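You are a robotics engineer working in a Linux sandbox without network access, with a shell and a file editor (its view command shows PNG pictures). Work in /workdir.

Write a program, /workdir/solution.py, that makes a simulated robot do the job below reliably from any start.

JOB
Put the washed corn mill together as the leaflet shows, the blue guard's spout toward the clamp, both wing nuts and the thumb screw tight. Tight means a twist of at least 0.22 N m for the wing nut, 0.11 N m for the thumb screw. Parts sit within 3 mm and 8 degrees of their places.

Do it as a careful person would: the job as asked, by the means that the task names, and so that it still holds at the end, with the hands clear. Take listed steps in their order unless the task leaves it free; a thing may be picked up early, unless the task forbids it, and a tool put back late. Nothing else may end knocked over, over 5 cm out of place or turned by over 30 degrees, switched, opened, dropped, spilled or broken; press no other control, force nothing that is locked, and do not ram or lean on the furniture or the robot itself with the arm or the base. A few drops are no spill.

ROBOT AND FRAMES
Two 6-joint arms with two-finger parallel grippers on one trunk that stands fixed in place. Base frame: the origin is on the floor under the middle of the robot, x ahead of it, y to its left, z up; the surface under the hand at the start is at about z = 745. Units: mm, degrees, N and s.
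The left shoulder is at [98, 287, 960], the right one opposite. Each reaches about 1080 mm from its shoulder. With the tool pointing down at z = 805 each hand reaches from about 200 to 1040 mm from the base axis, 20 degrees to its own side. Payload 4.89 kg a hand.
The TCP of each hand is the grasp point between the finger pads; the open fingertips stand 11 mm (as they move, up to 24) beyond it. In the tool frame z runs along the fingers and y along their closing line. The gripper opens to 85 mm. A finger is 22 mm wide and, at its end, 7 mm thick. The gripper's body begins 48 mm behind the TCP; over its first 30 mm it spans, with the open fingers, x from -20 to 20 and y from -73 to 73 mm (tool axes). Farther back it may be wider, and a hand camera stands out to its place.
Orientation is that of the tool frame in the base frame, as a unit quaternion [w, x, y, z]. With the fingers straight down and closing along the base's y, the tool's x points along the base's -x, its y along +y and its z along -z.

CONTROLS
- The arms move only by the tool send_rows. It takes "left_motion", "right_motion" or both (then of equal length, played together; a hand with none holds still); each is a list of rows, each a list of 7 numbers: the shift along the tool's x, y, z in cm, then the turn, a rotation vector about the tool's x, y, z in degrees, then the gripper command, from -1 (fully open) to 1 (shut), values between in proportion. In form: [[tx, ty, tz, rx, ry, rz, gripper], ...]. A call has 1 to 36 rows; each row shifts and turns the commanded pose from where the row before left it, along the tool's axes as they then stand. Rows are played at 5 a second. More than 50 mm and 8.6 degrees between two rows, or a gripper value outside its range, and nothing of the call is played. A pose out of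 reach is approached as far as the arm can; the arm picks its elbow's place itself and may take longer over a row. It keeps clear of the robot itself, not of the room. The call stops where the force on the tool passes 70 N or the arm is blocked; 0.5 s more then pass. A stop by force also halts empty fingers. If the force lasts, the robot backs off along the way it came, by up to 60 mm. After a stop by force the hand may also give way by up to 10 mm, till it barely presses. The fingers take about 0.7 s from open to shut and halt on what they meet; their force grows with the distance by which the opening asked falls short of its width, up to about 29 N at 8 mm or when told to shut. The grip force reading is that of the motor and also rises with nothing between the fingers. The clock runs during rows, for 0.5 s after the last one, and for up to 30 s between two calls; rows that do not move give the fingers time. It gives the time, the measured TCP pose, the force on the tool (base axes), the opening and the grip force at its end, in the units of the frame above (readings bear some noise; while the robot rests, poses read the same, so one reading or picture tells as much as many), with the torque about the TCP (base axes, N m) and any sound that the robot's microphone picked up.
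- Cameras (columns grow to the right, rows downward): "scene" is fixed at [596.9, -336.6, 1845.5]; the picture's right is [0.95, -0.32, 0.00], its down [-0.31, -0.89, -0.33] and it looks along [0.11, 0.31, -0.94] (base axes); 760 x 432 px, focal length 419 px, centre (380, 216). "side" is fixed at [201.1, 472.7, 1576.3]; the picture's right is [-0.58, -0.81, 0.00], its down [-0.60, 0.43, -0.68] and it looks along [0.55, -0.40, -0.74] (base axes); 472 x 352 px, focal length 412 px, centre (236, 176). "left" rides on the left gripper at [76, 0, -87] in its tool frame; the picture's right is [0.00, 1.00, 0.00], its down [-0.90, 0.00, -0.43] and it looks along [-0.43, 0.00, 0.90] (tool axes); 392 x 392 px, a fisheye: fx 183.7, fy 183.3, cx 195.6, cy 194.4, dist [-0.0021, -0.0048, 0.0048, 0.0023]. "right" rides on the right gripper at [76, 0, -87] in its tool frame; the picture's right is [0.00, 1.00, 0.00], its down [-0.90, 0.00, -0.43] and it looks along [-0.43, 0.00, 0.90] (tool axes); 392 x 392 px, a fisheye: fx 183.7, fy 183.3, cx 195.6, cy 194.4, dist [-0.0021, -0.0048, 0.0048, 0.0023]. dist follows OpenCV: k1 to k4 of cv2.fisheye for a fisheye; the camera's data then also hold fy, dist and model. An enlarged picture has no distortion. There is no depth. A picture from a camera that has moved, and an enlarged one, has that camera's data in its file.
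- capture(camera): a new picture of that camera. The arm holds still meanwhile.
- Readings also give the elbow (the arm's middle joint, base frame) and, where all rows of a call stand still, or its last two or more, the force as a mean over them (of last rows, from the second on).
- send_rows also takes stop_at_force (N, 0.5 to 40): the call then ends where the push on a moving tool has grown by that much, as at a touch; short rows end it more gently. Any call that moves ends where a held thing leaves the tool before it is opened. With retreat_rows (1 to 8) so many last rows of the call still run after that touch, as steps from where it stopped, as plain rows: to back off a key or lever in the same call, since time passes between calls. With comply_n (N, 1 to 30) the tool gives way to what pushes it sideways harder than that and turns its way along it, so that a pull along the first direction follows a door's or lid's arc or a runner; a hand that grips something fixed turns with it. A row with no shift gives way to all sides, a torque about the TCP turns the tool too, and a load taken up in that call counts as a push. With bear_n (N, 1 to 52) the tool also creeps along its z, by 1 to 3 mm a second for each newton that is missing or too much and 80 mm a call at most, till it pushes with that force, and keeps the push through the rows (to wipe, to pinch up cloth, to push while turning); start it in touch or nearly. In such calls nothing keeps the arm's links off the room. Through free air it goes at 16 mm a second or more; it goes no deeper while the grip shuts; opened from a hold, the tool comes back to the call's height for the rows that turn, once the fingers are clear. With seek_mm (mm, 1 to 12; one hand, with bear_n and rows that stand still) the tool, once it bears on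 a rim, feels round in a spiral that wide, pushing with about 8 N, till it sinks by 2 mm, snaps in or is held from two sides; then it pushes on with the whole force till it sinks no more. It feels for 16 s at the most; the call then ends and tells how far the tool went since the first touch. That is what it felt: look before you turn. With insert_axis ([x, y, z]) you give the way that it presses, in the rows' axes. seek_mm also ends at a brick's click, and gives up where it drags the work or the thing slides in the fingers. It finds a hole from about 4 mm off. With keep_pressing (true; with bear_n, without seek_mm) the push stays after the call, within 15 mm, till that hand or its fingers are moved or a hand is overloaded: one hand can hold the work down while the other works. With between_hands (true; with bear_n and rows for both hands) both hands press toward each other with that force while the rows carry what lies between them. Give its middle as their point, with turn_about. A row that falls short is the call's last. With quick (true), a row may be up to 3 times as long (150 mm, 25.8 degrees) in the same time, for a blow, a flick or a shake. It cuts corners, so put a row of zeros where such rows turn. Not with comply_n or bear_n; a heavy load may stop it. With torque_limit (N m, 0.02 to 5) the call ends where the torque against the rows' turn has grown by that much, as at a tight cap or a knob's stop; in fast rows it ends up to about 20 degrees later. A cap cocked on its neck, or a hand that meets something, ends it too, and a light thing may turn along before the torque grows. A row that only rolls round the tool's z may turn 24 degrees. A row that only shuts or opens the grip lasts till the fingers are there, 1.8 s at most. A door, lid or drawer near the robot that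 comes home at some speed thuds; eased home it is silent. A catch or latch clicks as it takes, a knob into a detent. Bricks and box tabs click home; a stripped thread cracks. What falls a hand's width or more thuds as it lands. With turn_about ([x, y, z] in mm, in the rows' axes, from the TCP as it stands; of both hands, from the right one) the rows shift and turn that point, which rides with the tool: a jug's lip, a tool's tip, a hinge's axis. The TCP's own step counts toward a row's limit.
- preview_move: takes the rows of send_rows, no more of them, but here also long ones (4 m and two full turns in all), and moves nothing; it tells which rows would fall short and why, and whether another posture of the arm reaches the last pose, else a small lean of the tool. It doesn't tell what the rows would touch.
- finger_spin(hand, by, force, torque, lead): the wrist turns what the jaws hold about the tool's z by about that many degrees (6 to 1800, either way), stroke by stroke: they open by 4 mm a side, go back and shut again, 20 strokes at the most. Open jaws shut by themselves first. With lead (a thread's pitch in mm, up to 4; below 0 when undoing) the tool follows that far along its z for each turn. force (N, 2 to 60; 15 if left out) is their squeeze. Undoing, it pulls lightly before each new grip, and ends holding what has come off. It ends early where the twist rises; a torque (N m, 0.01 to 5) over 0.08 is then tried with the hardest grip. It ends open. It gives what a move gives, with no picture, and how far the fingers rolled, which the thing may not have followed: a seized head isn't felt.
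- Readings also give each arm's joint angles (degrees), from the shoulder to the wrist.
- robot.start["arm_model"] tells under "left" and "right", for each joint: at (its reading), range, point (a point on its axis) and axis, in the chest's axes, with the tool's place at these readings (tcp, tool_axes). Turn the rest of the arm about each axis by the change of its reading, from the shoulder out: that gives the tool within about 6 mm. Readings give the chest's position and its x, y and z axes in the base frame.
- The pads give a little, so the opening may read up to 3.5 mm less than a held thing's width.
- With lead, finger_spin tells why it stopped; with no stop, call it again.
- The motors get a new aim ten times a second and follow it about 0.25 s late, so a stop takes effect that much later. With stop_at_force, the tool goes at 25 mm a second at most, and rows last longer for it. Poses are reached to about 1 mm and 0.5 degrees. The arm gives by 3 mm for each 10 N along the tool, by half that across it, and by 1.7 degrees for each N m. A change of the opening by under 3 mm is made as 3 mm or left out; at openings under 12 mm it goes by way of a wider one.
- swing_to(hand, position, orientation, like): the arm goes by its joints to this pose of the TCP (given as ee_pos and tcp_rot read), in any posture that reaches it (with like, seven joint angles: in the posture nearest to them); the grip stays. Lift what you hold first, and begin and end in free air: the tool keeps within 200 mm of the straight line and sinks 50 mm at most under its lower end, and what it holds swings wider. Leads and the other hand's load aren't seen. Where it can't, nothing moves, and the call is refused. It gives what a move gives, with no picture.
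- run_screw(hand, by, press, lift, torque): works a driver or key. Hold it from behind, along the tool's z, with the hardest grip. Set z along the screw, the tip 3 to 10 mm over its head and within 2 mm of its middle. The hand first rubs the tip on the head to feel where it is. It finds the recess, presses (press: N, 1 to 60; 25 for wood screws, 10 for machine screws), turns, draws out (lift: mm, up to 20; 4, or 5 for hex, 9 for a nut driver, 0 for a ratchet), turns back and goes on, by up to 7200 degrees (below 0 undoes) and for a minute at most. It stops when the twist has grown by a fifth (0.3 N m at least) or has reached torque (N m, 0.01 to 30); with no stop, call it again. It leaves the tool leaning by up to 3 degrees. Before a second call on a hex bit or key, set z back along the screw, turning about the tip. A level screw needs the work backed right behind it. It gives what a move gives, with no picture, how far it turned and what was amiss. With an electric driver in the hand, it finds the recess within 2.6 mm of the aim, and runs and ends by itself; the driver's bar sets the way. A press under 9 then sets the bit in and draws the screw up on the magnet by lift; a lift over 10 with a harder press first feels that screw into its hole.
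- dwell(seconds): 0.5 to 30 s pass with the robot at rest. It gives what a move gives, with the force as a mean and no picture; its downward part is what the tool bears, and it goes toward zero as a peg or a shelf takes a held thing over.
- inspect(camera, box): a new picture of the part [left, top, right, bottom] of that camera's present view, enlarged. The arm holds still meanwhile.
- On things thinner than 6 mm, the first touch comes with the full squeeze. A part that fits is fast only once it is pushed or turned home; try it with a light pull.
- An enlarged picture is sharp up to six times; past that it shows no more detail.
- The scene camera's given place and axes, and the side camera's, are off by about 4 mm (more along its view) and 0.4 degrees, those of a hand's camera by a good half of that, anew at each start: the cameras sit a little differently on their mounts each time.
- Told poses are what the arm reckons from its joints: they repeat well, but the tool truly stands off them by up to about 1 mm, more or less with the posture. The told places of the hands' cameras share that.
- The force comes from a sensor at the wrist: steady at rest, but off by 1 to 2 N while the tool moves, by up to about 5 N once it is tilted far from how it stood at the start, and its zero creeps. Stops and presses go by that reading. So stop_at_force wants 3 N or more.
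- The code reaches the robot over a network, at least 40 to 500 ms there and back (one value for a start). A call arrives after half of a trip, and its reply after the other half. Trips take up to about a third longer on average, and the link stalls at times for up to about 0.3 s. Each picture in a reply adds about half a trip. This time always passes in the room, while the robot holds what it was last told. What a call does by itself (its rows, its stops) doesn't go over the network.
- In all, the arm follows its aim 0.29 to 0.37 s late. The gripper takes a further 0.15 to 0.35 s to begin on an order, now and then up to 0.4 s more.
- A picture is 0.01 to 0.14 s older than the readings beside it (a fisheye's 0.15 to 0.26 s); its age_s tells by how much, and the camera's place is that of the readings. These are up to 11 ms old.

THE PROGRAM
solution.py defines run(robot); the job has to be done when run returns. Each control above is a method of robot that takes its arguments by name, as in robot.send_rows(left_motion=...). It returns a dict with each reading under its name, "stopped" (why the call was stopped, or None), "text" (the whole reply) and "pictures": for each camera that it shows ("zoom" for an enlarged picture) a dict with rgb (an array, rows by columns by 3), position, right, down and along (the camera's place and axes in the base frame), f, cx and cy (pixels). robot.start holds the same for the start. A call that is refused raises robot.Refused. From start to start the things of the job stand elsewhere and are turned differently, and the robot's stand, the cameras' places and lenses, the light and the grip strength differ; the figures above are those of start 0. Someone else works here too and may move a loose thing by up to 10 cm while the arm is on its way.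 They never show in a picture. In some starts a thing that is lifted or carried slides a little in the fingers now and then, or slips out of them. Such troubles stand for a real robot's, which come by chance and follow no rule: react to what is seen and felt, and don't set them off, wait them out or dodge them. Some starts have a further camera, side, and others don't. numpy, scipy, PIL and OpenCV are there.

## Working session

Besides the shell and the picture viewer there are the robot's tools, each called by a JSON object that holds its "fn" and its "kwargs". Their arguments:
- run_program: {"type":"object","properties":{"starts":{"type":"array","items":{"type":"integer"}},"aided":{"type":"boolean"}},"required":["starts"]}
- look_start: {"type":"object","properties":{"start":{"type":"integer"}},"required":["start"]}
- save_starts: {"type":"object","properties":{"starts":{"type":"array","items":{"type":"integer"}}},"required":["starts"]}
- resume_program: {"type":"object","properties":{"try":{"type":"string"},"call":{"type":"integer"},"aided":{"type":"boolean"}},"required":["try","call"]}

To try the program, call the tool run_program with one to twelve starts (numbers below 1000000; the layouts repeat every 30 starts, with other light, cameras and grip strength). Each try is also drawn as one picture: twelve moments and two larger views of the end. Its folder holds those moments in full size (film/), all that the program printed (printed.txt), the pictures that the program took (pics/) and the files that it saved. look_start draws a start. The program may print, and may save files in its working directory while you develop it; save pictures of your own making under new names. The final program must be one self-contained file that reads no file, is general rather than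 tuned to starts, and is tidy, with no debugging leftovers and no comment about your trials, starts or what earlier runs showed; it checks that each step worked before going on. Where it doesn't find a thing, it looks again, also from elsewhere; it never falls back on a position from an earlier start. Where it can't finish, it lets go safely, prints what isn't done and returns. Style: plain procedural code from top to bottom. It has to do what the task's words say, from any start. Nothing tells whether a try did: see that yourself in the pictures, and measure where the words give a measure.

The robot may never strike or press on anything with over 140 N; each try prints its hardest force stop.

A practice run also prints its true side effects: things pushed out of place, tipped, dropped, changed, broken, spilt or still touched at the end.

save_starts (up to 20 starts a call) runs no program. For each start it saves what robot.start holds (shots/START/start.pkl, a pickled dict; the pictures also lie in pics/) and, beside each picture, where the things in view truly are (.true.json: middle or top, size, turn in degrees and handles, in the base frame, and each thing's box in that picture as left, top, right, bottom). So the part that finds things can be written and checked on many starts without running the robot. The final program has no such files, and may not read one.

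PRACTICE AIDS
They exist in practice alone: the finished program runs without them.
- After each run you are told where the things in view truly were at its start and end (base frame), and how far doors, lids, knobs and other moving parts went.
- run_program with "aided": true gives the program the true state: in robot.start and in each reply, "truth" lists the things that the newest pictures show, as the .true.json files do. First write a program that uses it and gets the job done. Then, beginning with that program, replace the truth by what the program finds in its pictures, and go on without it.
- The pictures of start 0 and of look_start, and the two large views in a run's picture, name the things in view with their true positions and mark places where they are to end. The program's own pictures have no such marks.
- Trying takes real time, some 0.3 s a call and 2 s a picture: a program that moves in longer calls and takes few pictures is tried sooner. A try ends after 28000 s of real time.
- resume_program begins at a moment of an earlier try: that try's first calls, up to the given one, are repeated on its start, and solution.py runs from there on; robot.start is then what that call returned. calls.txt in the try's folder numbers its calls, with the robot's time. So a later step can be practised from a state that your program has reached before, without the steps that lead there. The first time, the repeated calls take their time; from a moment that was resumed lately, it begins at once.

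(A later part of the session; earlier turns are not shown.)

```bash
cd /workdir; cat src/10_geom.py; cat src/55_find.py
```

```text
"""Puts the corn mill together as its leaflet shows.

The hand cameras find each part by fitting a model of its edges to pictures. For each step of the
leaflet a grasp is planned, the part is slid onto its seat by sight and touch, and a further look makes
sure that it is there. The wing nuts and the thumb screw are then turned till the wrist feels them tight.
Lengths are in mm and angles in degrees; a pose is a 4x4 matrix, in the base frame unless said otherwise.
"""
from itertools import islice, product

import cv2
import numpy as np
from scipy.spatial import KDTree
from scipy.spatial.distance import cdist
from scipy.spatial.transform import Rotation

STATE = {}  # the robot, its last readings, and what is known of the bench and the things on it

# ---------------------------------------------------------------- poses

X, Y, Z = np.eye(3)


def unit(v):
    return v / np.maximum(np.linalg.norm(v, axis=-1, keepdims=True), 1e-9)


def pose(at=(0, 0, 0), rot=np.eye(3)):
    """4x4 poses from places and rotation matrices (single or stacked)."""
    at, rot = np.asarray(at, float), np.asarray(rot, float)
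    T = np.zeros(np.broadcast_shapes(at.shape[:-1], rot.shape[:-2]) + (4, 4))
    T[..., :3, :3], T[..., :3, 3], T[..., 3, 3] = rot, at, 1
    return T


def shift(x=0.0, y=0.0, z=0.0):
    return pose((x, y, z))


def spin(vector):
    """Pose that turns by a rotation vector in radians."""
    vector = np.asarray(vector, float)
    rot = Rotation.from_rotvec(vector.reshape(-1, 3)).as_matrix()
    return pose(rot=rot.reshape(vector.shape[:-1] + (3, 3)))


def turn(axis, degrees):
    """Pose that turns about an axis; a stack of them for several angles."""
    return spin(np.radians(np.asarray(degrees, float))[..., None] * axis)


def inv(T):
    back = np.swapaxes(T[..., :3, :3], -1, -2)
    return pose(-(back @ T[..., :3, 3:])[..., 0], back)


def carry(T, points):
    """Points moved by a pose, or by each of a stack of poses."""
    points = np.asarray(points, float)
    place = T[..., None, :3, 3] if points.ndim > 1 else T[..., :3, 3]
    return points @ np.swapaxes(T[..., :3, :3], -1, -2) + place


def about(point, T):
    """The turn T, made about a point."""
    return pose(point) @ T @ pose(-np.asarray(point))


def swing(a, b):
    """The smallest turn that takes direction a to direction b."""
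    axis = np.cross(a, b)
    if np.linalg.norm(axis) < 1e-6:
        axis = np.cross(a, X if abs(a[0]) < 0.9 else Y)
    return spin(unit(axis) * np.arccos(np.clip(unit(a) @ unit(b), -1, 1)))


def angle(a, b):
    return np.degrees(np.arccos(np.clip(np.sum(unit(a) * unit(b), -1), -1, 1)))


def heading(v):
    """The direction of a vector as seen from above."""
    return np.degrees(np.arctan2(v[..., 1], v[..., 0]))


def wrap(degrees, period=360):
    return (degrees + period / 2) % period - period / 2


def rotvec(T):
    return Rotation.from_matrix(T[..., :3, :3]).as_rotvec()


# ---------------------------------------------------------------- solids


def lathe(profile, frame=np.eye(4)):
    """Rings of a turned solid. A profile point is (radius, z) or (half flats, z, sides)."""
    a = np.radians(np.arange(48) * 7.5)
    rings = []
    for r, z, *sides in profile:
        if sides:
            r = r / np.cos(wrap(a, 2 * np.pi / sides[0]))
        rings.append(np.stack([r * np.cos(a), r * np.sin(a), np.full(48, float(z))], 1))
    return carry(frame, np.array(rings))


def rod(r, z0, z1, frame=np.eye(4), bore=0.0):
    """Rings of a cylinder or tube."""
    return lathe([(bore, z0), (r, z0), (r, z1), (bore, z1)], frame)


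def slab(outline, z0, z1, frame=np.eye(4)):
    """Rings of a convex outline drawn out from z0 to z1."""
    outline = np.array(outline, float)
    middle = np.broadcast_to(outline.mean(0), outline.shape)
    rings = [np.c_[xy, np.full(len(xy), float(z))]
             for xy, z in ((middle, z0), (outline, z0), (outline, z1), (middle, z1))]
    return carry(frame, np.array(rings))


def box(x0, x1, y0, y1, z0, z1, frame=np.eye(4)):
    return slab([(x0, y0), (x1, y0), (x1, y1), (x0, y1)], z0, z1, frame)


def coil(r, wire, z0, z1, turns, start=0.0):
    """Rings of a wire wound round the z axis."""
    t = np.linspace(0, 1, int(abs(turns) * 24) + 1)
    a, b = np.radians(start + 360 * turns * t)[:, None], np.radians(np.arange(18) * 20)
    size = np.where((t > 0) & (t < 1), wire, 0)[:, None]
    radius = r + size * np.cos(b)
    return np.stack([radius * np.cos(a), radius * np.sin(a),
                     (z0 + (z1 - z0) * t)[:, None] + size * np.sin(b)], -1)


def thin(points, cell):
    """One point of each occupied cell of a grid."""
    key = np.floor(points / cell).astype(np.int64) @ [1, 4096, 4096 ** 2]
    return points[np.unique(key, return_index=True)[1]]


def skin_of(solids, step):
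    """Points on the surfaces of solids, about a step apart."""
    points = []
    for rings in solids:
        for a, b in zip(rings, np.roll(rings, -1, 0)):
            a2, b2 = np.roll(a, -1, 0), np.roll(b, -1, 0)
            n = [int(np.linalg.norm(d, axis=-1).max() / step * 1.3) + 2
                 for d in (b - a, np.r_[a2 - a, b2 - b])]
            u = np.linspace(0, 1, n[0])[:, None, None, None]
            v = np.linspace(0, 1, n[1])[:, None, None]
            points.append(thin(((a + (a2 - a) * v) * (1 - u) + (b + (b2 - b) * v) * u).reshape(-1, 3), step))
    return thin(np.concatenate(points), step)


def make_model(solids, step):
    """Surface points, and points along all mesh edges with the normals to both sides."""
    edges = []
    for v in solids:
        up, on = np.roll(v, -1, 0), np.roll(v, -1, 1)
        area = np.cross(on - up, np.roll(up, -1, 1) - v)
        area *= np.sign(np.sum(area * (v - v.mean((0, 1)))))
        normal = unit(area) * (np.linalg.norm(area, axis=-1, keepdims=True) > 1e-6)
        edges += [np.stack([v, end, normal, np.roll(normal, 1, k)], -2).reshape(-1, 4, 3)
                  for k, end in ((0, on), (1, up))]
    a, b, n1, n2 = np.concatenate(edges).transpose(1, 0, 2)
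    bend = angle(n1, n2)
    real = (bend > 2) & (np.linalg.norm(n1, axis=1) * np.linalg.norm(n2, axis=1) > 0.5)
    length = np.linalg.norm(b - a, axis=1) * real
    total = np.cumsum(length)
    s = np.arange(0.6 * step, total[-1], 1.2 * step)
    k = np.searchsorted(total, s)
    skin = skin_of(solids, 0.7 * step)
    middle = (skin.min(0) + skin.max(0)) / 2
    return dict(at=b[k] + unit(a - b)[k] * (total[k] - s)[:, None], along=unit(b - a)[k],
                n1=n1[k], n2=n2[k], sharp=bend[k] > 28, step=step, middle=middle,
                radius=np.linalg.norm(skin - middle, axis=1).max(),
                skin=skin, hull=thin(skin, 1.4), rough=thin(skin, 6), rims={})
# ---------------------------------------------------------------- searching the bench

TILE, TALLEST = 270, 146
FOUND = 0.65  # what the scores of a search and of a fit have to add up to
TILES = [(x, y) for k, y in enumerate((385, 195, 5, -185, -365)) for x in (-125, 25, 175)[::(-1) ** k]]


def grid_of(x0, x1, y0, y1, step):
    """Points a step apart on a rectangle at z = 0."""
    return np.mgrid[x0:x1:step, y0:y1:step, 0:1].reshape(3, -1).T


def scan(point, skew=0):
    """Two pictures of the bench round a point, from different sides."""
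    hand, points, views = nearer_hand(point), obstacles(), []
    open_if_empty(hand)
    for side in sorted((-95, 95), key=lambda y: abs(point[1] + y - tool_of(hand)[1, 3])):
        poses = (aimed(hand, point + (-back - skew * (side > 0), side, up), point)
                 for back in range(30, 400, 40) for up in (330, 390))
        T = next((T for T in poses if slack(hand, T) > 3 and room(hand, T, points) > 16), None)
        if T is not None and travel(hand, T):
            views.append(picture(hand, point, TILE))
    return views


def chroma(view):
    """A picture's colours, in the terms of the palette."""
    return view["tone"][..., [0, 2]] - view["tone"][..., 1:2]


def mat_colour(views):
    """The mat's colour in some pictures."""
    points = carry(STATE["bench"], grid_of(-140, 140, -420, 420, 10))
    return np.median(np.concatenate([values_at(chroma(v), project(v, points))[in_picture(v, project(v, points))]
                                     for v in views]), 0)


def prepare(view):
    """A picture with a mask for each colour."""
    tints = chroma(view) - STATE["mat colour"].get(view["camera"], 0)
    colours = cdist(tints.reshape(-1, 2), list(PALETTE.values())).argmin(1).reshape(tints.shape[:2])
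    masks = {name: colours == k for k, name in enumerate(PALETTE)}
    grey = cv2.cvtColor(view["rgb"], cv2.COLOR_RGB2GRAY)
    odd = np.abs(np.log((grey + 25.0) / (cv2.medianBlur(grey, 41) + 25.0))) > 0.2
    masks["steel"] |= odd & (masks["mat"] | masks["wood"])  # polished metal mirrors what it lies on, or a lamp
    masks["brass"] |= view["rgb"].min(-1) > 225
    return dict(view, masks={**masks, None: np.ones_like(colours, bool)})


def blot_out(thing, views, colours=tuple(PALETTE)):
    """Takes the colours off all that a known thing covers in the pictures."""
    for view in views:
        pixels, known = project(view, placed(thing, "hull")), np.zeros(view["rgb"].shape[:2], np.uint8)
        known[tuple(pixels[in_picture(view, pixels, 0)].astype(int).T[::-1])] = 1
        for colour in colours:
            view["masks"][colour] &= cv2.morphologyEx(known, cv2.MORPH_CLOSE, np.ones((11, 11))) == 0


def without_known(views, sought):
    """Pictures with masks for the colours of all that is not accounted for."""
    views = [prepare(view) for view in views]
    for thing in STATE["things"] + STATE["furniture"][:2]:
        if thing["pose"] is not None and thing is not sought:
            blot_out(thing, views)
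    blot_out(STATE["furniture"][2], views, ["brass", "steel"])  # the wooden stands may pass for metal
    return views


def colourful(model, middles, views, colour):
    """Which places show some of a colour in most of the pictures that take them in."""
    counts, votes = np.zeros((2, len(middles)))
    for view in views:
        pixels = project(view, middles)
        near = in_picture(view, pixels, -0.2 * model["radius"])
        if near.any():
            size = int(2 * model["radius"] * scale_of(view, middles[near].mean(0)))
            blurred = cv2.blur(np.float32(view["masks"][colour]), (size, size))
            counts += near
            votes += near & (values_at(blurred, pixels) > min(0.07, 1.6 / model["radius"]))
    return votes > 0.6 * counts


def rim_of(model, eye):
    """Some of the edge points that show from about an eye's direction."""
    side = tuple(np.round(5 * unit(eye - model["middle"])))
    if side not in model["rims"]:
        k = outline(model, model["middle"] + unit(np.array(side)) * np.linalg.norm(eye - model["middle"]))
        model["rims"][side] = k[np.linspace(0, len(k) - 1, 70).astype(int)]
    return model["rims"][side]


def sweep(model, attitudes, spots, views, spread, colour=None):
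    """How well the pictures bear out a model in each attitude at each spot, from 0 to 1."""
    (edges, fills), counts = np.zeros((2, len(attitudes), len(spots)), np.float32), np.zeros(len(spots), np.float32)
    middles, inner = spots + carry(attitudes[0], model["middle"]), model["hull"][::len(model["hull"]) // 30]
    for view in views:
        near = np.flatnonzero(in_picture(view, project(view, middles), -0.2 * model["radius"]))
        counts[near] += 1
        for i, A in enumerate(attitudes if len(near) else []):
            body = project(view, spots[near, None] + carry(A, inner))
            fill = np.where(in_picture(view, body), values_at(view["masks"][colour], body), 0.3).mean(1)
            fills[i, near] += fill
            likely = near[fill > 0.28]
            if len(likely):
                T = pose(spots[likely].mean(0)) @ A
                k = rim_of(model, carry(inv(T), camera_of(view)[:3, 3]))
                rim = project(view, spots[likely, None] + carry(A, model["at"][k]))
                edges[i, likely] += closeness(model, k, T, rim, view, spread)
    return edges * np.sqrt(fills) / np.maximum(counts, 2) ** 1.5


def grounds(radius, step):
    """Spots where a thing may lie, and its slope there: level, or leaning on an edge of the mat."""
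    bench, local = STATE["bench"], grid_of(-240, 330, -520, 515, step)
    spots = carry(bench, local)
    yield np.c_[spots[:, :2], floor_under(spots)], UPRIGHT
    for out in (X, Y, -X, -Y):
        strip = abs(local @ out - MAT_HALF @ abs(out[:2])) < 0.7 * radius
        edge = np.cross(Z, bench[:3, :3] @ out)
        for span in (0.5, 0.8, 1.5):
            yield spots[strip] - MAT_THICK * Z, spin(edge * np.arctan(MAT_THICK / span / radius))


def guesses(thing, views, spread, count):
    """The likeliest poses of a thing that lies somewhere on the bench."""
    model, lies = thing["model"], []
    for lie in thing["lies"]:
        span = 360 / thing["fold"] if abs(lie[2, 2]) > 0.99 else 360
        lies += list(turn(Z, np.arange(0, span, np.degrees(2 * spread / model["radius"]))) @ lie)
    lies, scores, poses = np.array(lies), [], []
    for spots, slope in grounds(model["radius"], 1.4 * spread):
        attitudes = pose(rot=(slope @ lies)[:, :3, :3]) @ pose(-model["middle"])
        attitudes[:, 2, 3] += lies[:, 2, 3] - carry(attitudes, model["rough"])[..., 2].min(1) + 1
        spots = spots[colourful(model, spots + carry(attitudes[0], model["middle"]), views, thing["colour"])]
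        score = sweep(model, attitudes, spots, views, spread, thing["colour"])
        i, j = np.nonzero(score > max(0.15, 0.6 * score.max(initial=0)))
        scores.append(score[i, j])
        poses.append(pose(spots[j]) @ attitudes[i])
    scores, poses, found = np.concatenate(scores), np.concatenate(poses), []
    middles, axes = carry(poses, model["middle"]), poses[:, :3, 2 if thing["fold"] > 2 else 0]
    for place in thing["not at"]:
        scores[np.linalg.norm(middles - place, axis=1) < 0.5 * model["radius"]] = 0
    least = max(0.15, 0.55 * scores.max(initial=0))
    while len(found) < count and scores.max(initial=0) > least:
        k = scores.argmax()
        found.append(poses[k])
        same = (angle(axes, axes[k]) < 25) & (angle(poses[:, :3, 2], poses[k, :3, 2]) < 15)
        scores *= np.where(np.linalg.norm(middles - middles[k], axis=1) < 0.7 * model["radius"], 0.94 * ~same, 1)
    return found


def find(thing, views):
    """Looks for a thing in pictures of the bench; tells whether it is there."""
    model, best = thing["model"], (FOUND, None)
    spread = max(1.8, model["radius"] / 14)
    for T in guesses(thing, views, spread, 8):
        some = [v for v in views if in_picture(v, project(v, carry(T, model["middle"])), 10)]
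        if len(some) > 1:
            T, share = track(dict(thing, pose=T, pieces=[thing]), some, CLOSING_IN[1:5], 1.3 * spread)
            score = sweep(model, [T], np.zeros((1, 3)), some, 1.8, thing["colour"])[0, 0]
            aloft = carry(inv(STATE["bench"]) @ T, model["hull"])[:, 2].min()
            trace("merit", thing, T, score, share, aloft)
            if -MAT_THICK - 4 - model["radius"] / 6 < aloft < 16:
                best = max(best, (score + share, T), key=lambda option: option[0])
    if best[1] is not None:
        thing["pose"] = best[1]
        blot_out(thing, views)
    return best[1] is not None


def search(thing):
    """Looks for a thing round where it was last, then all over the bench, then once more from other sides."""
    points = list(carry(STATE["bench"], np.c_[TILES, np.zeros(len(TILES))]))
    if thing["pose"] is not None:
        last = np.r_[middle_of(thing)[:2], STATE["bench"][2, 3]]
        points = [last] + sorted(points, key=lambda point: np.linalg.norm(point - last))
    for skew in (0, 120):
        for point in points:
            if find(thing, without_known(scan(point, skew), thing)):
                return True
    return False


def fit_furniture(model, spots, yaws, views, colour=None):
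    """The best level pose of a large thing, among some spots and headings."""
    attitudes = turn(Z, yaws)
    scores = sweep(model, attitudes, spots, [prepare(view) for view in views], 6, colour)
    i, j = np.unravel_index(scores.argmax(), scores.shape)
    trace("furniture", scores.max())
    return refine(model, pose(spots[j]) @ attitudes[i], views, (10, 8, 6, 4, 3, 3, 2), SLIDING)


def furnish(bench, leaflet, unknown):
    """Notes where the bench stands; unknown is how high things may stand on it that are not yet found."""
    STATE["bench"] = bench
    STATE["furniture"] = [dict(model=model, pose=T, hand=None) for model, T in (
        (LEAFLET, leaflet), (TRAY, bench), (FIXTURES, bench),
        (make_model([box(-200, 220, -450, 480, -MAT_THICK, unknown)], 12), bench))[:4 if unknown else 3]]


def survey():
    """Finds the mat, the leaflet and the parts, and measures how the hands' cameras sit."""
    views = []
    for hand, side in HANDS.items():
        ahead = STATE["bench"][:3, 3] + (100, 60 * side, 0)
        travel(hand, aimed(hand, ahead + (-390, 200 * side, 520), ahead))
        views.append(picture(hand, ahead, 1000))
        sight_pads(hand)
        park(hand)
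    views.append(make_view(STATE["robot"].capture(camera="scene")["pictures"]["scene"], "scene"))
    spots = carry(STATE["bench"], grid_of(-300, 300, -450, 450, 8))
    bench = STATE["bench"] = fit_furniture(MAT, spots, np.arange(-24, 25, 1.5), views)
    STATE["mat colour"] = {view["camera"]: mat_colour([view]) for view in views}
    spots = carry(bench @ shift(z=-MAT_THICK), grid_of(120, 380, -300, 300, 8))
    leaflet = fit_furniture(LEAFLET, spots, heading(bench[:3, 0]) + np.arange(-20, 21, 2), views, "steel")
    furnish(bench, leaflet, TALLEST)
    trace("overview", views)

    views = [view for x, y in TILES for view in scan(carry(bench, (x, y, 0)))]
    STATE["mat colour"] = {hand: mat_colour([v for v in views if v["camera"] == hand]) for hand in HANDS}
    body = named("body")
    views = without_known(views, body)
    if not (find(body, views) or search(body)):
        raise RuntimeError("the body was not found")
    level = np.median([bench[2, 3], *[calibrate(hand, body) for hand in HANDS]])
    body["pose"][2, 3] = level
    bench = refine(MAT, shift(z=level - bench[2, 3]) @ bench, views, (6, 4, 3, 2, 1.5, 1), SLIDING)
    furnish(bench, refine(LEAFLET, leaflet, views, (6, 4, 3, 2, 1.5, 1), FLAT), TALLEST)
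    trace("scanned", views)
    missed = [thing for thing in STATE["things"][1:] if not find(thing, views)]
    for thing in missed:
        search(thing)
    furnish(bench, STATE["furniture"][0]["pose"], 0)
```

```bash
cd /workdir; cat src/60_handle.py; cat src/65_move.py
```

```text
# ---------------------------------------------------------------- choosing a grasp

BACK_OFF, NUDGE, EASY = 45, 45, 4.5


def level_line(thing):
    """The heading, in a thing's own frame, of the line across its axis that lies level."""
    return heading(np.cross(thing["pose"][2, :3], Z) + 1e-3 * X)


def grasps(thing):
    """Ways to pinch a thing as it lies: tool poses in its frame, the widths there, and costs.

    Slanting fingers may be slid along so that they pinch with their lower corners."""
    pitches = turn(Y, np.arange(-180, 180, 15))
    holds, widths, costs = [], [], []
    for point, width, depths, headings, slope, cost in thing["pinches"]:
        headings = level_line(thing) + np.arange(0, 180, 15) if headings is ANY_WAY else np.array(headings)
        lines = np.concatenate([pose(point) @ turn(Z, np.r_[headings, headings + 180] - 90) @ turn(X, a)
                                for a in {slope, -slope}])
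        for (rank, depth), slide in product(enumerate(depths), (0, 7, -7)):
            some = (lines[:, None] @ pitches @ DOWN @ shift(-slide, 0, depth - finger_tip(width))).reshape(-1, 4, 4)
            tools = thing["pose"] @ some
            some = some[(tilt_of(tools) > 110) & (slide * tools[:, 2, 0] <= -abs(slide) / 5)]
            holds.append(some)
            widths += [width] * len(some)
            costs += [cost + 0.3 * rank + abs(slide) / 7] * len(some)
    holds = np.concatenate(holds)
    behind = -carry(inv(holds), thing["model"]["middle"])[:, 0]  # there the fingers hide it from the camera
    return holds, np.array(widths), costs + np.maximum(behind - 14, 0) / 5


def posture_cost(hand, T, way):
    """Low for a tool that points down or has its camera on top, and is far from joint limits in and around T."""
    left = np.min([slack(hand, P) for P in (T, pose(way) @ T, T @ shift(z=-BACK_OFF))], 0)
    cost = (180 - tilt_of(T)) / 30 - 0.6 * T[..., 2, 0] + 4 / (np.abs(left) + 3) + np.abs(joints(hand, T)[..., 5]) / 250
    return np.where(left > 0, cost, np.inf)


def finger_room(hand, T, width, others, own, way):
    """Best gap for fingers that pinch at T, and how wide they open; way leads the closed hand off."""
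    if headroom(T, width) < (0.5 if len(own) else -0.9):
        return -1, width
    closed = min(clearance(hand, pose(s * way) @ T, width, others) for s in (0, 0.3, 0.6, 1))
    best, points = (-1, width), np.concatenate([others, own])
    for spread in (22, 13, 7):
        wide = min(width + spread, OPEN)
        if best[0] < min(closed, spread / 2):
            gap = min(clearance(hand, T @ shift(z=-back), wide, points) for back in (0, 9, 25, BACK_OFF))
            best = max(best, (min(closed, gap, spread / 2), wide))
    return best


def seat_of(step):
    """Where the part of a step belongs, as its mate now stands."""
    return named(step["mate"])["pose"] @ step["seat"]


def caught(thing):
    """Whether a part is on its stud or pin, or in its bore, be it only part of the way."""
    core = thing["model"]["middle"] * Z
    spots = [(carry(inv(seat_of(step)) @ thing["pose"], core) - core, step["lead"])
             for step in STEPS if step["part"] == thing["name"]]
    return any(np.hypot(x, y) < 10 and -10 < z < lead for (x, y, z), lead in spots)


def way_out(thing):
    """The shift that takes a thing off whatever it sits on or in."""
    if thing["name"] == "hopper" and caught(thing):
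        return 38 * thing["pose"][:3, 2]
    own, points = placed(thing, "rough"), obstacles(pieces_of(thing))
    near = points[KDTree(own[:, :2]).query(points[:, :2], distance_upper_bound=8)[0] < 8, 2]
    if np.any((near > own[:, 2].min()) & (near < own[:, 2].max())):
        return max(30, near.max() - own[:, 2].min() + 15) * Z
    return np.clip(near[near > own[:, 2].max()].min(initial=np.inf) - own[:, 2].max() - 8, 5, 30) * Z


def plan_move(thing, goals, goal_costs, way, hands=tuple(HANDS), slant=100, fall=0):
    """The best hand, grasp and goal for taking a thing to one of some poses, or None.

    way leads from a goal to where the thing is brought in from; slant limits the tool's lean there;
    fall is how far above the goal it may be let go, where the fingers reach below it."""
    if thing["hand"]:
        hands, holds, widths, costs = [thing["hand"]], inv(thing["grip"])[None], [thing["width"]], 0
    else:
        holds, widths, costs = grasps(thing)
    picks, places, lift = thing["pose"] @ holds, goals @ holds[:, None], way_out(thing)
    for tried in thing["tried"]:
        costs = costs + 1.5 * (np.abs(picks - tried)[:, :3] < [0.15, 0.15, 0.15, 4]).all((1, 2))
    total = np.full((len(hands), *places.shape[:2]), np.inf)
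    for h, hand in enumerate(hands):
        first = np.zeros(1) if thing["hand"] else costs + posture_cost(hand, picks, lift)
        i, j = np.nonzero(np.isfinite(first)[:, None] & (180 - tilt_of(places) < slant))
        rolled = np.abs(joints(hand, places[i, j])[:, 5] - joints(hand, picks)[i, 5])
        total[h, i, j] = first[i] + 1.5 * posture_cost(hand, places[i, j], way) + rolled / 300
    total += goal_costs
    known, clouds, best = {}, {}, None

    def fingers_at(hand, T, width, part, way):
        spot = carry(T, (0, 0, finger_tip(width) - 10))
        key, cell = (hand, width, T.round(1).tobytes()), (spot / 15).round().tobytes()
        if key not in known:
            if cell not in clouds:
                clouds[cell] = obstacles(pieces_of(thing), spot)
            own = carry(part, thing["model"]["hull"])
            own = np.concatenate([own[np.linalg.norm(own - spot, axis=1) < 48], carry(part, thing["model"]["rough"])])
            known[key] = finger_room(hand, T, width, clouds[cell], own[:0] if thing["hand"] else own, way)
        return known[key]

    for h, i, j in zip(*np.unravel_index(np.argsort(total, None), total.shape)):
        if total[h, i, j] >= (np.inf if best is None else best["cost"] - 0.5):
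            break
        gap, wide = (9, OPEN) if thing["hand"] else fingers_at(hands[h], picks[i], widths[i], thing["pose"], lift)
        if gap > 0.4:
            above = shift(z=np.clip(0.6 - headroom(places[i, j], widths[i]), 0, fall))
            gap_there, wide_there = fingers_at(hands[h], above @ places[i, j], widths[i], above @ goals[j], way)
            cost = total[h, i, j] + 3 / (gap + 0.5) + 1 / (max(gap_there, 0) + 1) + above[2, 3]
            if gap_there > (-0.9 if thing["hand"] else 0.2) and (best is None or cost < best["cost"]):
                best = dict(hand=hands[h], hold=holds[i], width=widths[i], wide=wide, goal=goals[j],
                            above=above, wide_there=wide_there, cost=cost)
    return best


def alike(thing, T):
    """All poses in which a thing fits as it does at T."""
    poses = T @ turn(Z, np.arange(thing["fold"]) * 360 / thing["fold"])
    if thing["two_sided"]:
        poses = np.concatenate([poses, poses @ about(thing["model"]["middle"], turn(X, 180))])
    return poses
# ---------------------------------------------------------------- picking up and setting down


def attitudes_at_rest(thing):
    """The attitudes in which a thing may be set down."""
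    hinges = thing["hinges"]
    if hinges is ANY_WAY and thing["hand"]:
        hinges = [heading(thing["grip"][1, :3])]
    elif hinges is ANY_WAY:
        hinges = level_line(thing) + np.arange(0, 180, 180 if 20 < tilt_of(thing["pose"]) < 160 else 60)
    tilts = {sign * tilt for tilt in thing["rests"] for sign in (1, -1)}
    return [turn(X, tilt) @ turn(Z, -hinge) for tilt in tilts for hinge in hinges[:None if tilt else 1]]


def landing(thing, T):
    """How a thing comes to lie that is let go at a pose."""
    points = carry(T, thing["model"]["hull"])
    rights = tilt_of(T) < thing["rights"] + 1
    return about(points[np.argmin(points[:, 2])], swing(T[:3, 2], Z)) @ T if rights else T


def free_rests(thing, attitudes):
    """Poses in which a thing could be set down on the mat, well clear of the rest."""
    points, model = obstacles([thing]), thing["model"]
    grid = np.mgrid[-120:121:20, -400:401:20].reshape(2, -1).T
    spots = carry(STATE["bench"], np.c_[grid, np.zeros(len(grid))])
    merit = (np.minimum(KDTree(points[:, :2]).query(spots[:, :2])[0], 110)
             + np.minimum((MAT_HALF - np.abs(grid)).min(1), 60)
             + 0.5 * np.minimum(np.max([slack(hand, pose(spots + 30 * Z) @ DOWN) for hand in HANDS], 0), 40)
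             - 0.06 * np.linalg.norm(spots - middle_of(thing), axis=1))
    rests = []
    for _ in range(3):
        spot = spots[np.argmax(merit)]
        merit[np.linalg.norm(spots - spot, axis=1) < 110] = -np.inf
        for attitude in attitudes:
            T = attitude @ pose(-model["middle"])
            T = shift(z=-carry(T, model["hull"])[:, 2].min()) @ T
            rests += list(pose(spot) @ turn(Z, np.arange(0, 360, 30)) @ T)
    tree = KDTree(points)
    return np.array([T for T in rests if tree.query(carry(T, model["rough"]))[0].min() > 15
                     and floor_under(carry(T, model["rough"])).min() >= STATE["bench"][2, 3]]).reshape(-1, 4, 4)


def plan_relay(thing, onward, hands, attitudes=None):
    """A move that sets the thing down so that onward(thing) finds a better way from there."""
    rests, best = free_rests(thing, attitudes or attitudes_at_rest(thing)), None
    rights = tilt_of(rests) < thing["rights"] + 1
    costs = tilt_of(rests) / 20 + 4 * ~rights
    for _ in range(6):
        plan = plan_move(thing, rests, costs, 25 * Z, hands, fall=8) if len(rests) else None
        if plan is None:
            break
        lying = dict(thing, pose=landing(thing, plan["goal"]), hand=None, pieces=[thing])
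        after = onward(lying, hands=tuple(HANDS))
        if after is None and rights.any():
            after = plan_move(lying, rests[rights], 20, 25 * Z, fall=8)
        plan["cost"] += 80 if after is None else 2 * after["cost"]
        if best is None or plan["cost"] < best["cost"]:
            best = plan
        if after is not None and after["cost"] < EASY:
            break
        apart = np.linalg.norm(carry(rests - plan["goal"], thing["model"]["middle"]), axis=1)
        costs[(apart < 30) & (angle(rests[:, :3, 2], plan["goal"][:3, 2]) < 40)] += 3
    return best


def recognise(thing, views):
    """The thing's pose near where it is thought to be, or one that looks much alike; and the share seen."""
    model, middle, found = thing["model"], thing["model"]["middle"], []
    for other in [UPRIGHT, *thing["mistakes"]]:
        guess = dict(thing, pose=thing["pose"] @ about(middle, other), pieces=pieces_of(thing))
        T, share = track(guess, views, CLOSING_IN[1:], 2.5)
        if thing["fold"] < 24 and thing["name"] != "body":
            T, share = track(dict(guess, pose=twirl(guess, T, views)), views, CLOSING_IN[2:])
        length = agreement(model, T, covered(views, guess))[0]
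        found.append((length * (1 - 0.25 / max(share, 0.05)) * (0.9 if found else 1), T, share))
        trace("option", thing, T, length, share)
    return max(found, key=lambda option: option[0])[1:]


def locate(thing, hand, facing=None):
    """Measures how a thing lies now, and searches for it if it isn't where it was."""
    for attempt in range(5):
        views = look_at(hand, thing, 2, facing)
        T, share = recognise(thing, views)
        trace("locate", thing, views, T, share)
        if len(views) > 1 and share > max(0.47 - 0.05 * attempt, SEEN):
            thing.update({"pose": grounded(thing, T, views), "not at": []})
            return
        if attempt > 1:
            thing["not at"] = thing["not at"] + [middle_of(thing)]
        if not search(thing):
            break
        if reach_over(hand, middle_of(thing)) < 5:
            hand, facing = nearer_hand(middle_of(thing)), None
    raise RuntimeError(f"the {thing['name']} could not be found")


def in_hand(thing):
    """Measures how a held thing sits in the fingers; tells whether it could.

    One picture shows depth poorly. So the first, taken before the lift, only centres the thing,
    and the later ones show by how much it has slid since."""
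    hand, model = thing["hand"], thing["model"]
    views = covered([picture(hand, middle_of(thing), 2 * model["radius"] + 25)], thing)
    tool = tool_of(hand)
    motions = np.kron(np.eye(2), tool[:3, :3])

    def fit(T, free=motions):
        T = refine(model, T, views, CLOSING_IN, free)
        return (*agreement(model, T, views), T)

    if thing["shown"] is None:
        T = refine(model, thing["pose"], views, CLOSING_IN, motions[:, [0, 1, 3, 5]])
        _, thing["share"], shown = fit(T)
        trace("held", thing, views, T, shown, thing["share"])
        thing.update(pose=T, grip=inv(tool) @ T, shown=inv(tool) @ shown)
        return thing["share"] > SEEN
    before = tool @ thing["shown"]
    fits = [fit(before, motions[:, [0, 1, 2, 4]]), fit(before)]
    if fits[1][0] < 1.1 * fits[0][0]:
        fits.pop()  # sliding along the pads is the likelier way to move
    if fits[-1][1] < max(0.75 * thing["share"], SEEN):
        pads = tool @ shift(z=finger_tip(thing["width"]) - 6)
        moves = [*turn(Y, range(-90, 91, 6)), *turn(X, range(-24, 25, 8)),
                 *[shift(x, 0, z) for x in range(-9, 10, 3) for z in (-4, 0, 4, 8)]]
        starts = [pads @ M @ inv(pads) @ before for M in moves]
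        starts += [before @ turn(Z, a) for a in range(15, 360, 15) if thing["name"] == "auger"]
        starts.sort(key=lambda T: -agreement(model, T, views, 1.0)[0])
        fits += [fit(T) for T in starts[:6]]
    _, share, T = max(fits, key=lambda result: result[0])
    marks = model["middle"] + model["radius"] * np.array([Z, -Z, X * (thing["fold"] < 24)])
    slid = np.linalg.norm(carry(T, marks) - carry(before, marks), axis=1).max() > 1.5
    trace("slid", thing, views, before, T, share, slid)
    sure = share > max(0.62 * thing["share"], SEEN)
    if slid and sure:
        T = T @ inv(before) @ thing["pose"]
        thing.update(pose=T, shown=inv(tool) @ T @ inv(thing["grip"]) @ thing["shown"], grip=inv(tool) @ T)
    return sure


def let_go(hand, width):
    """Opens the fingers and draws them back."""
    if held_by(hand):
        held_by(hand)["hand"] = None
    set_fingers(hand, width)
    glide(hand, STATE["aim"][hand] @ shift(z=-BACK_OFF))


def pick(thing, plan, lift):
    """Pinches a thing and lifts it; tells whether it is in the hand."""
    hand = plan["hand"]
    thing["tried"].append(thing["pose"] @ plan["hold"])
    set_fingers(hand, plan["wide"])
    if not travel(hand, thing["pose"] @ plan["hold"] @ shift(z=-BACK_OFF)):
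        return False
    if not centre(hand, thing):
        return False
    grasp = thing["pose"] @ plan["hold"]
    spare = headroom(grasp, plan["width"])
    low = shift(z=-spare - 0.3) @ grasp if spare < 2.5 else grasp  # the tips brush the mat beside a flat thing
    if glide(hand, low @ shift(z=-20)) and glide(hand, low, 5, stop_at_force=12):
        set_fingers(hand, 0)
        off = (inv(grasp) @ tool_of(hand))[:3, 3]
        trace("shut", hand, off, plan["width"])
        if -4.5 < opening_of(hand) - plan["width"] < 6 and opening_of(hand) > SHUT:
            grip = shift(-off[0], 0, -off[2]) @ inv(plan["hold"])
            thing.update(hand=hand, width=plan["width"], grip=grip, pose=tool_of(hand) @ grip, shown=None)
            if in_hand(thing):
                if glide(hand, pose(lift) @ STATE["aim"][hand], 20) and thing["hand"]:
                    return True
    let_go(hand, plan["wide"])
    return False


def lower(thing, level, width):
    """Lowers a held thing till it touches, or till the hand is at a level, and lets go."""
    hand = thing["hand"]
    goal = shift(z=level - STATE["aim"][hand][2, 3]) @ STATE["aim"][hand]
    if glide(hand, shift(z=6) @ goal, 4, stop_at_force=8):
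        glide(hand, shift(z=-0.5) @ goal, 2, stop_at_force=8)
    thing.update(hand=None, pose=landing(thing, thing["pose"]))
    set_fingers(hand, width)
    aside = pose(-25 * unit(goal[:3, 2] * [1, 1, 0])) @ STATE["aim"][hand]
    if abs(goal[2, 1]) > 0.5 and room(hand, aside, obstacles([thing])) > 0:
        glide(hand, aside, 3)  # a finger under the thing has to come out level, or it would lift it
    let_go(hand, width)


def set_down(thing, onward=lambda thing, hands: dict(cost=0)):
    """Sets a held thing down on the mat, if may be so that onward(thing) finds a good way from there."""
    hand = thing["hand"]
    for attitudes in (None, [pose(rot=thing["pose"][:3, :3])]):
        plan = thing["hand"] and plan_relay(thing, onward, None, attitudes)
        trace("plan", thing, plan)
        if plan:
            goal = plan["above"] @ plan["goal"] @ inv(thing["grip"])
            if travel(hand, shift(z=min(thing["model"]["radius"] + 10, 50)) @ goal):
                lower(thing, goal[2, 3], plan["wide_there"])
    if thing["hand"]:
        points = placed(thing, "rough")
        lower(thing, STATE["aim"][hand][2, 3] - np.min(points[:, 2] - floor_under(points)), thing["width"] + 10)


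def plan_nudge(thing):
    """A hand, and the poses at which its shut fingers begin and end a push toward free space; or None."""
    others, own, middle = obstacles([thing], middle_of(thing)), placed(thing, "hull"), middle_of(thing)
    tree, rough = KDTree(others[:, :2]), placed(thing, "rough")
    leans = [UPRIGHT, *[turn(axis, a) for a in (30, -30, 55, -55) for axis in (Y, X)]]

    def freedom(way):
        there = rough + NUDGE * way
        floor = floor_under(there[:, None] + 20 * np.array([X, Y, -X, -Y]))
        blocked = floor_under(there).max() > floor_under(rough).max()
        stretch = max(np.linalg.norm(middle + NUDGE * way - shoulder(nearer_hand(middle))) - 920, 0)
        return min(tree.query(there[:, :2])[0].min(), 70) - 25 * (np.ptp(floor) > 0) - 100 * blocked - stretch

    for way in sorted(turn(Z, range(0, 360, 30))[:, :3, 0], key=freedom, reverse=True)[:6]:
        behind = middle - (np.max((middle - own) @ way) + 15) * way
        for lean, roll, hand in product(leans, (90, -90, 0, 180), HANDS):
            A = pose(behind) @ turn(Z, heading(way) + roll) @ lean @ DOWN @ shift(z=-finger_tip(0))
            stroke = np.array([pose(s * way) @ A for s in np.linspace(0, NUDGE + 8, 6)])
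            stroke = shift(z=1.5 - min(headroom(T, 0) for T in stroke)) @ stroke
            ends = stroke[[0, -1]] @ shift(z=-BACK_OFF)
            if (slack(hand, np.r_[stroke, ends]).min() > 0 and clearance(hand, stroke[2], 0, own) < -1
                    and all(clearance(hand, T, 0, own) > 1 for T in (stroke[0], ends[0]))
                    and all(clearance(hand, T, 0, others) > 2 for T in np.r_[stroke, ends])):
                return hand, stroke[0], stroke[-1]
    return None


def nudge(thing):
    """Pushes a thing that can't be pinched where it lies a little way off."""
    plan = plan_nudge(thing)
    trace("nudge", thing["name"], plan and plan[2][:3, 3] - plan[1][:3, 3])
    if plan is not None:
        hand, begin, end = plan
        set_fingers(hand, 0)
        if travel(hand, begin @ shift(z=-BACK_OFF)):
            if glide(hand, begin, 5, stop_at_force=8):
                glide(hand, end, 4, stop_at_force=10)
                moved = (STATE["aim"][hand] - begin)[:3, 3]
                thing["pose"] = pose(moved - 8 * unit(moved)) @ thing["pose"]
            let_go(hand, 0)


def fetch(thing, onward):
    """Gets a thing into a hand, setting it down on the way if need be, till onward(thing) has a plan."""
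    def choose(hands):
        return onward(thing, hands=hands) or plan_relay(thing, onward, hands)

    if thing["pose"] is None and not search(thing):
        raise RuntimeError(f"the {thing['name']} could not be found")
    for _ in range(16):
        if not thing["hand"]:
            first = choose(tuple(HANDS))
            hand = nearer_hand(middle_of(thing)) if first is None else first["hand"]
            locate(thing, hand, None if first is None else thing["pose"] @ first["hold"])
            plan = choose((hand,) if first else tuple(HANDS))
            trace("plan", thing, plan)
            if first is None and plan is None:
                make_room(thing)
            if plan is None or not pick(thing, plan, way_out(thing)):
                continue
        plan = onward(thing, hands=None) if in_hand(thing) else None
        if plan is not None:
            return plan
        set_down(thing, onward)
    raise RuntimeError(f"no hold was found on the {thing['name']}")
```

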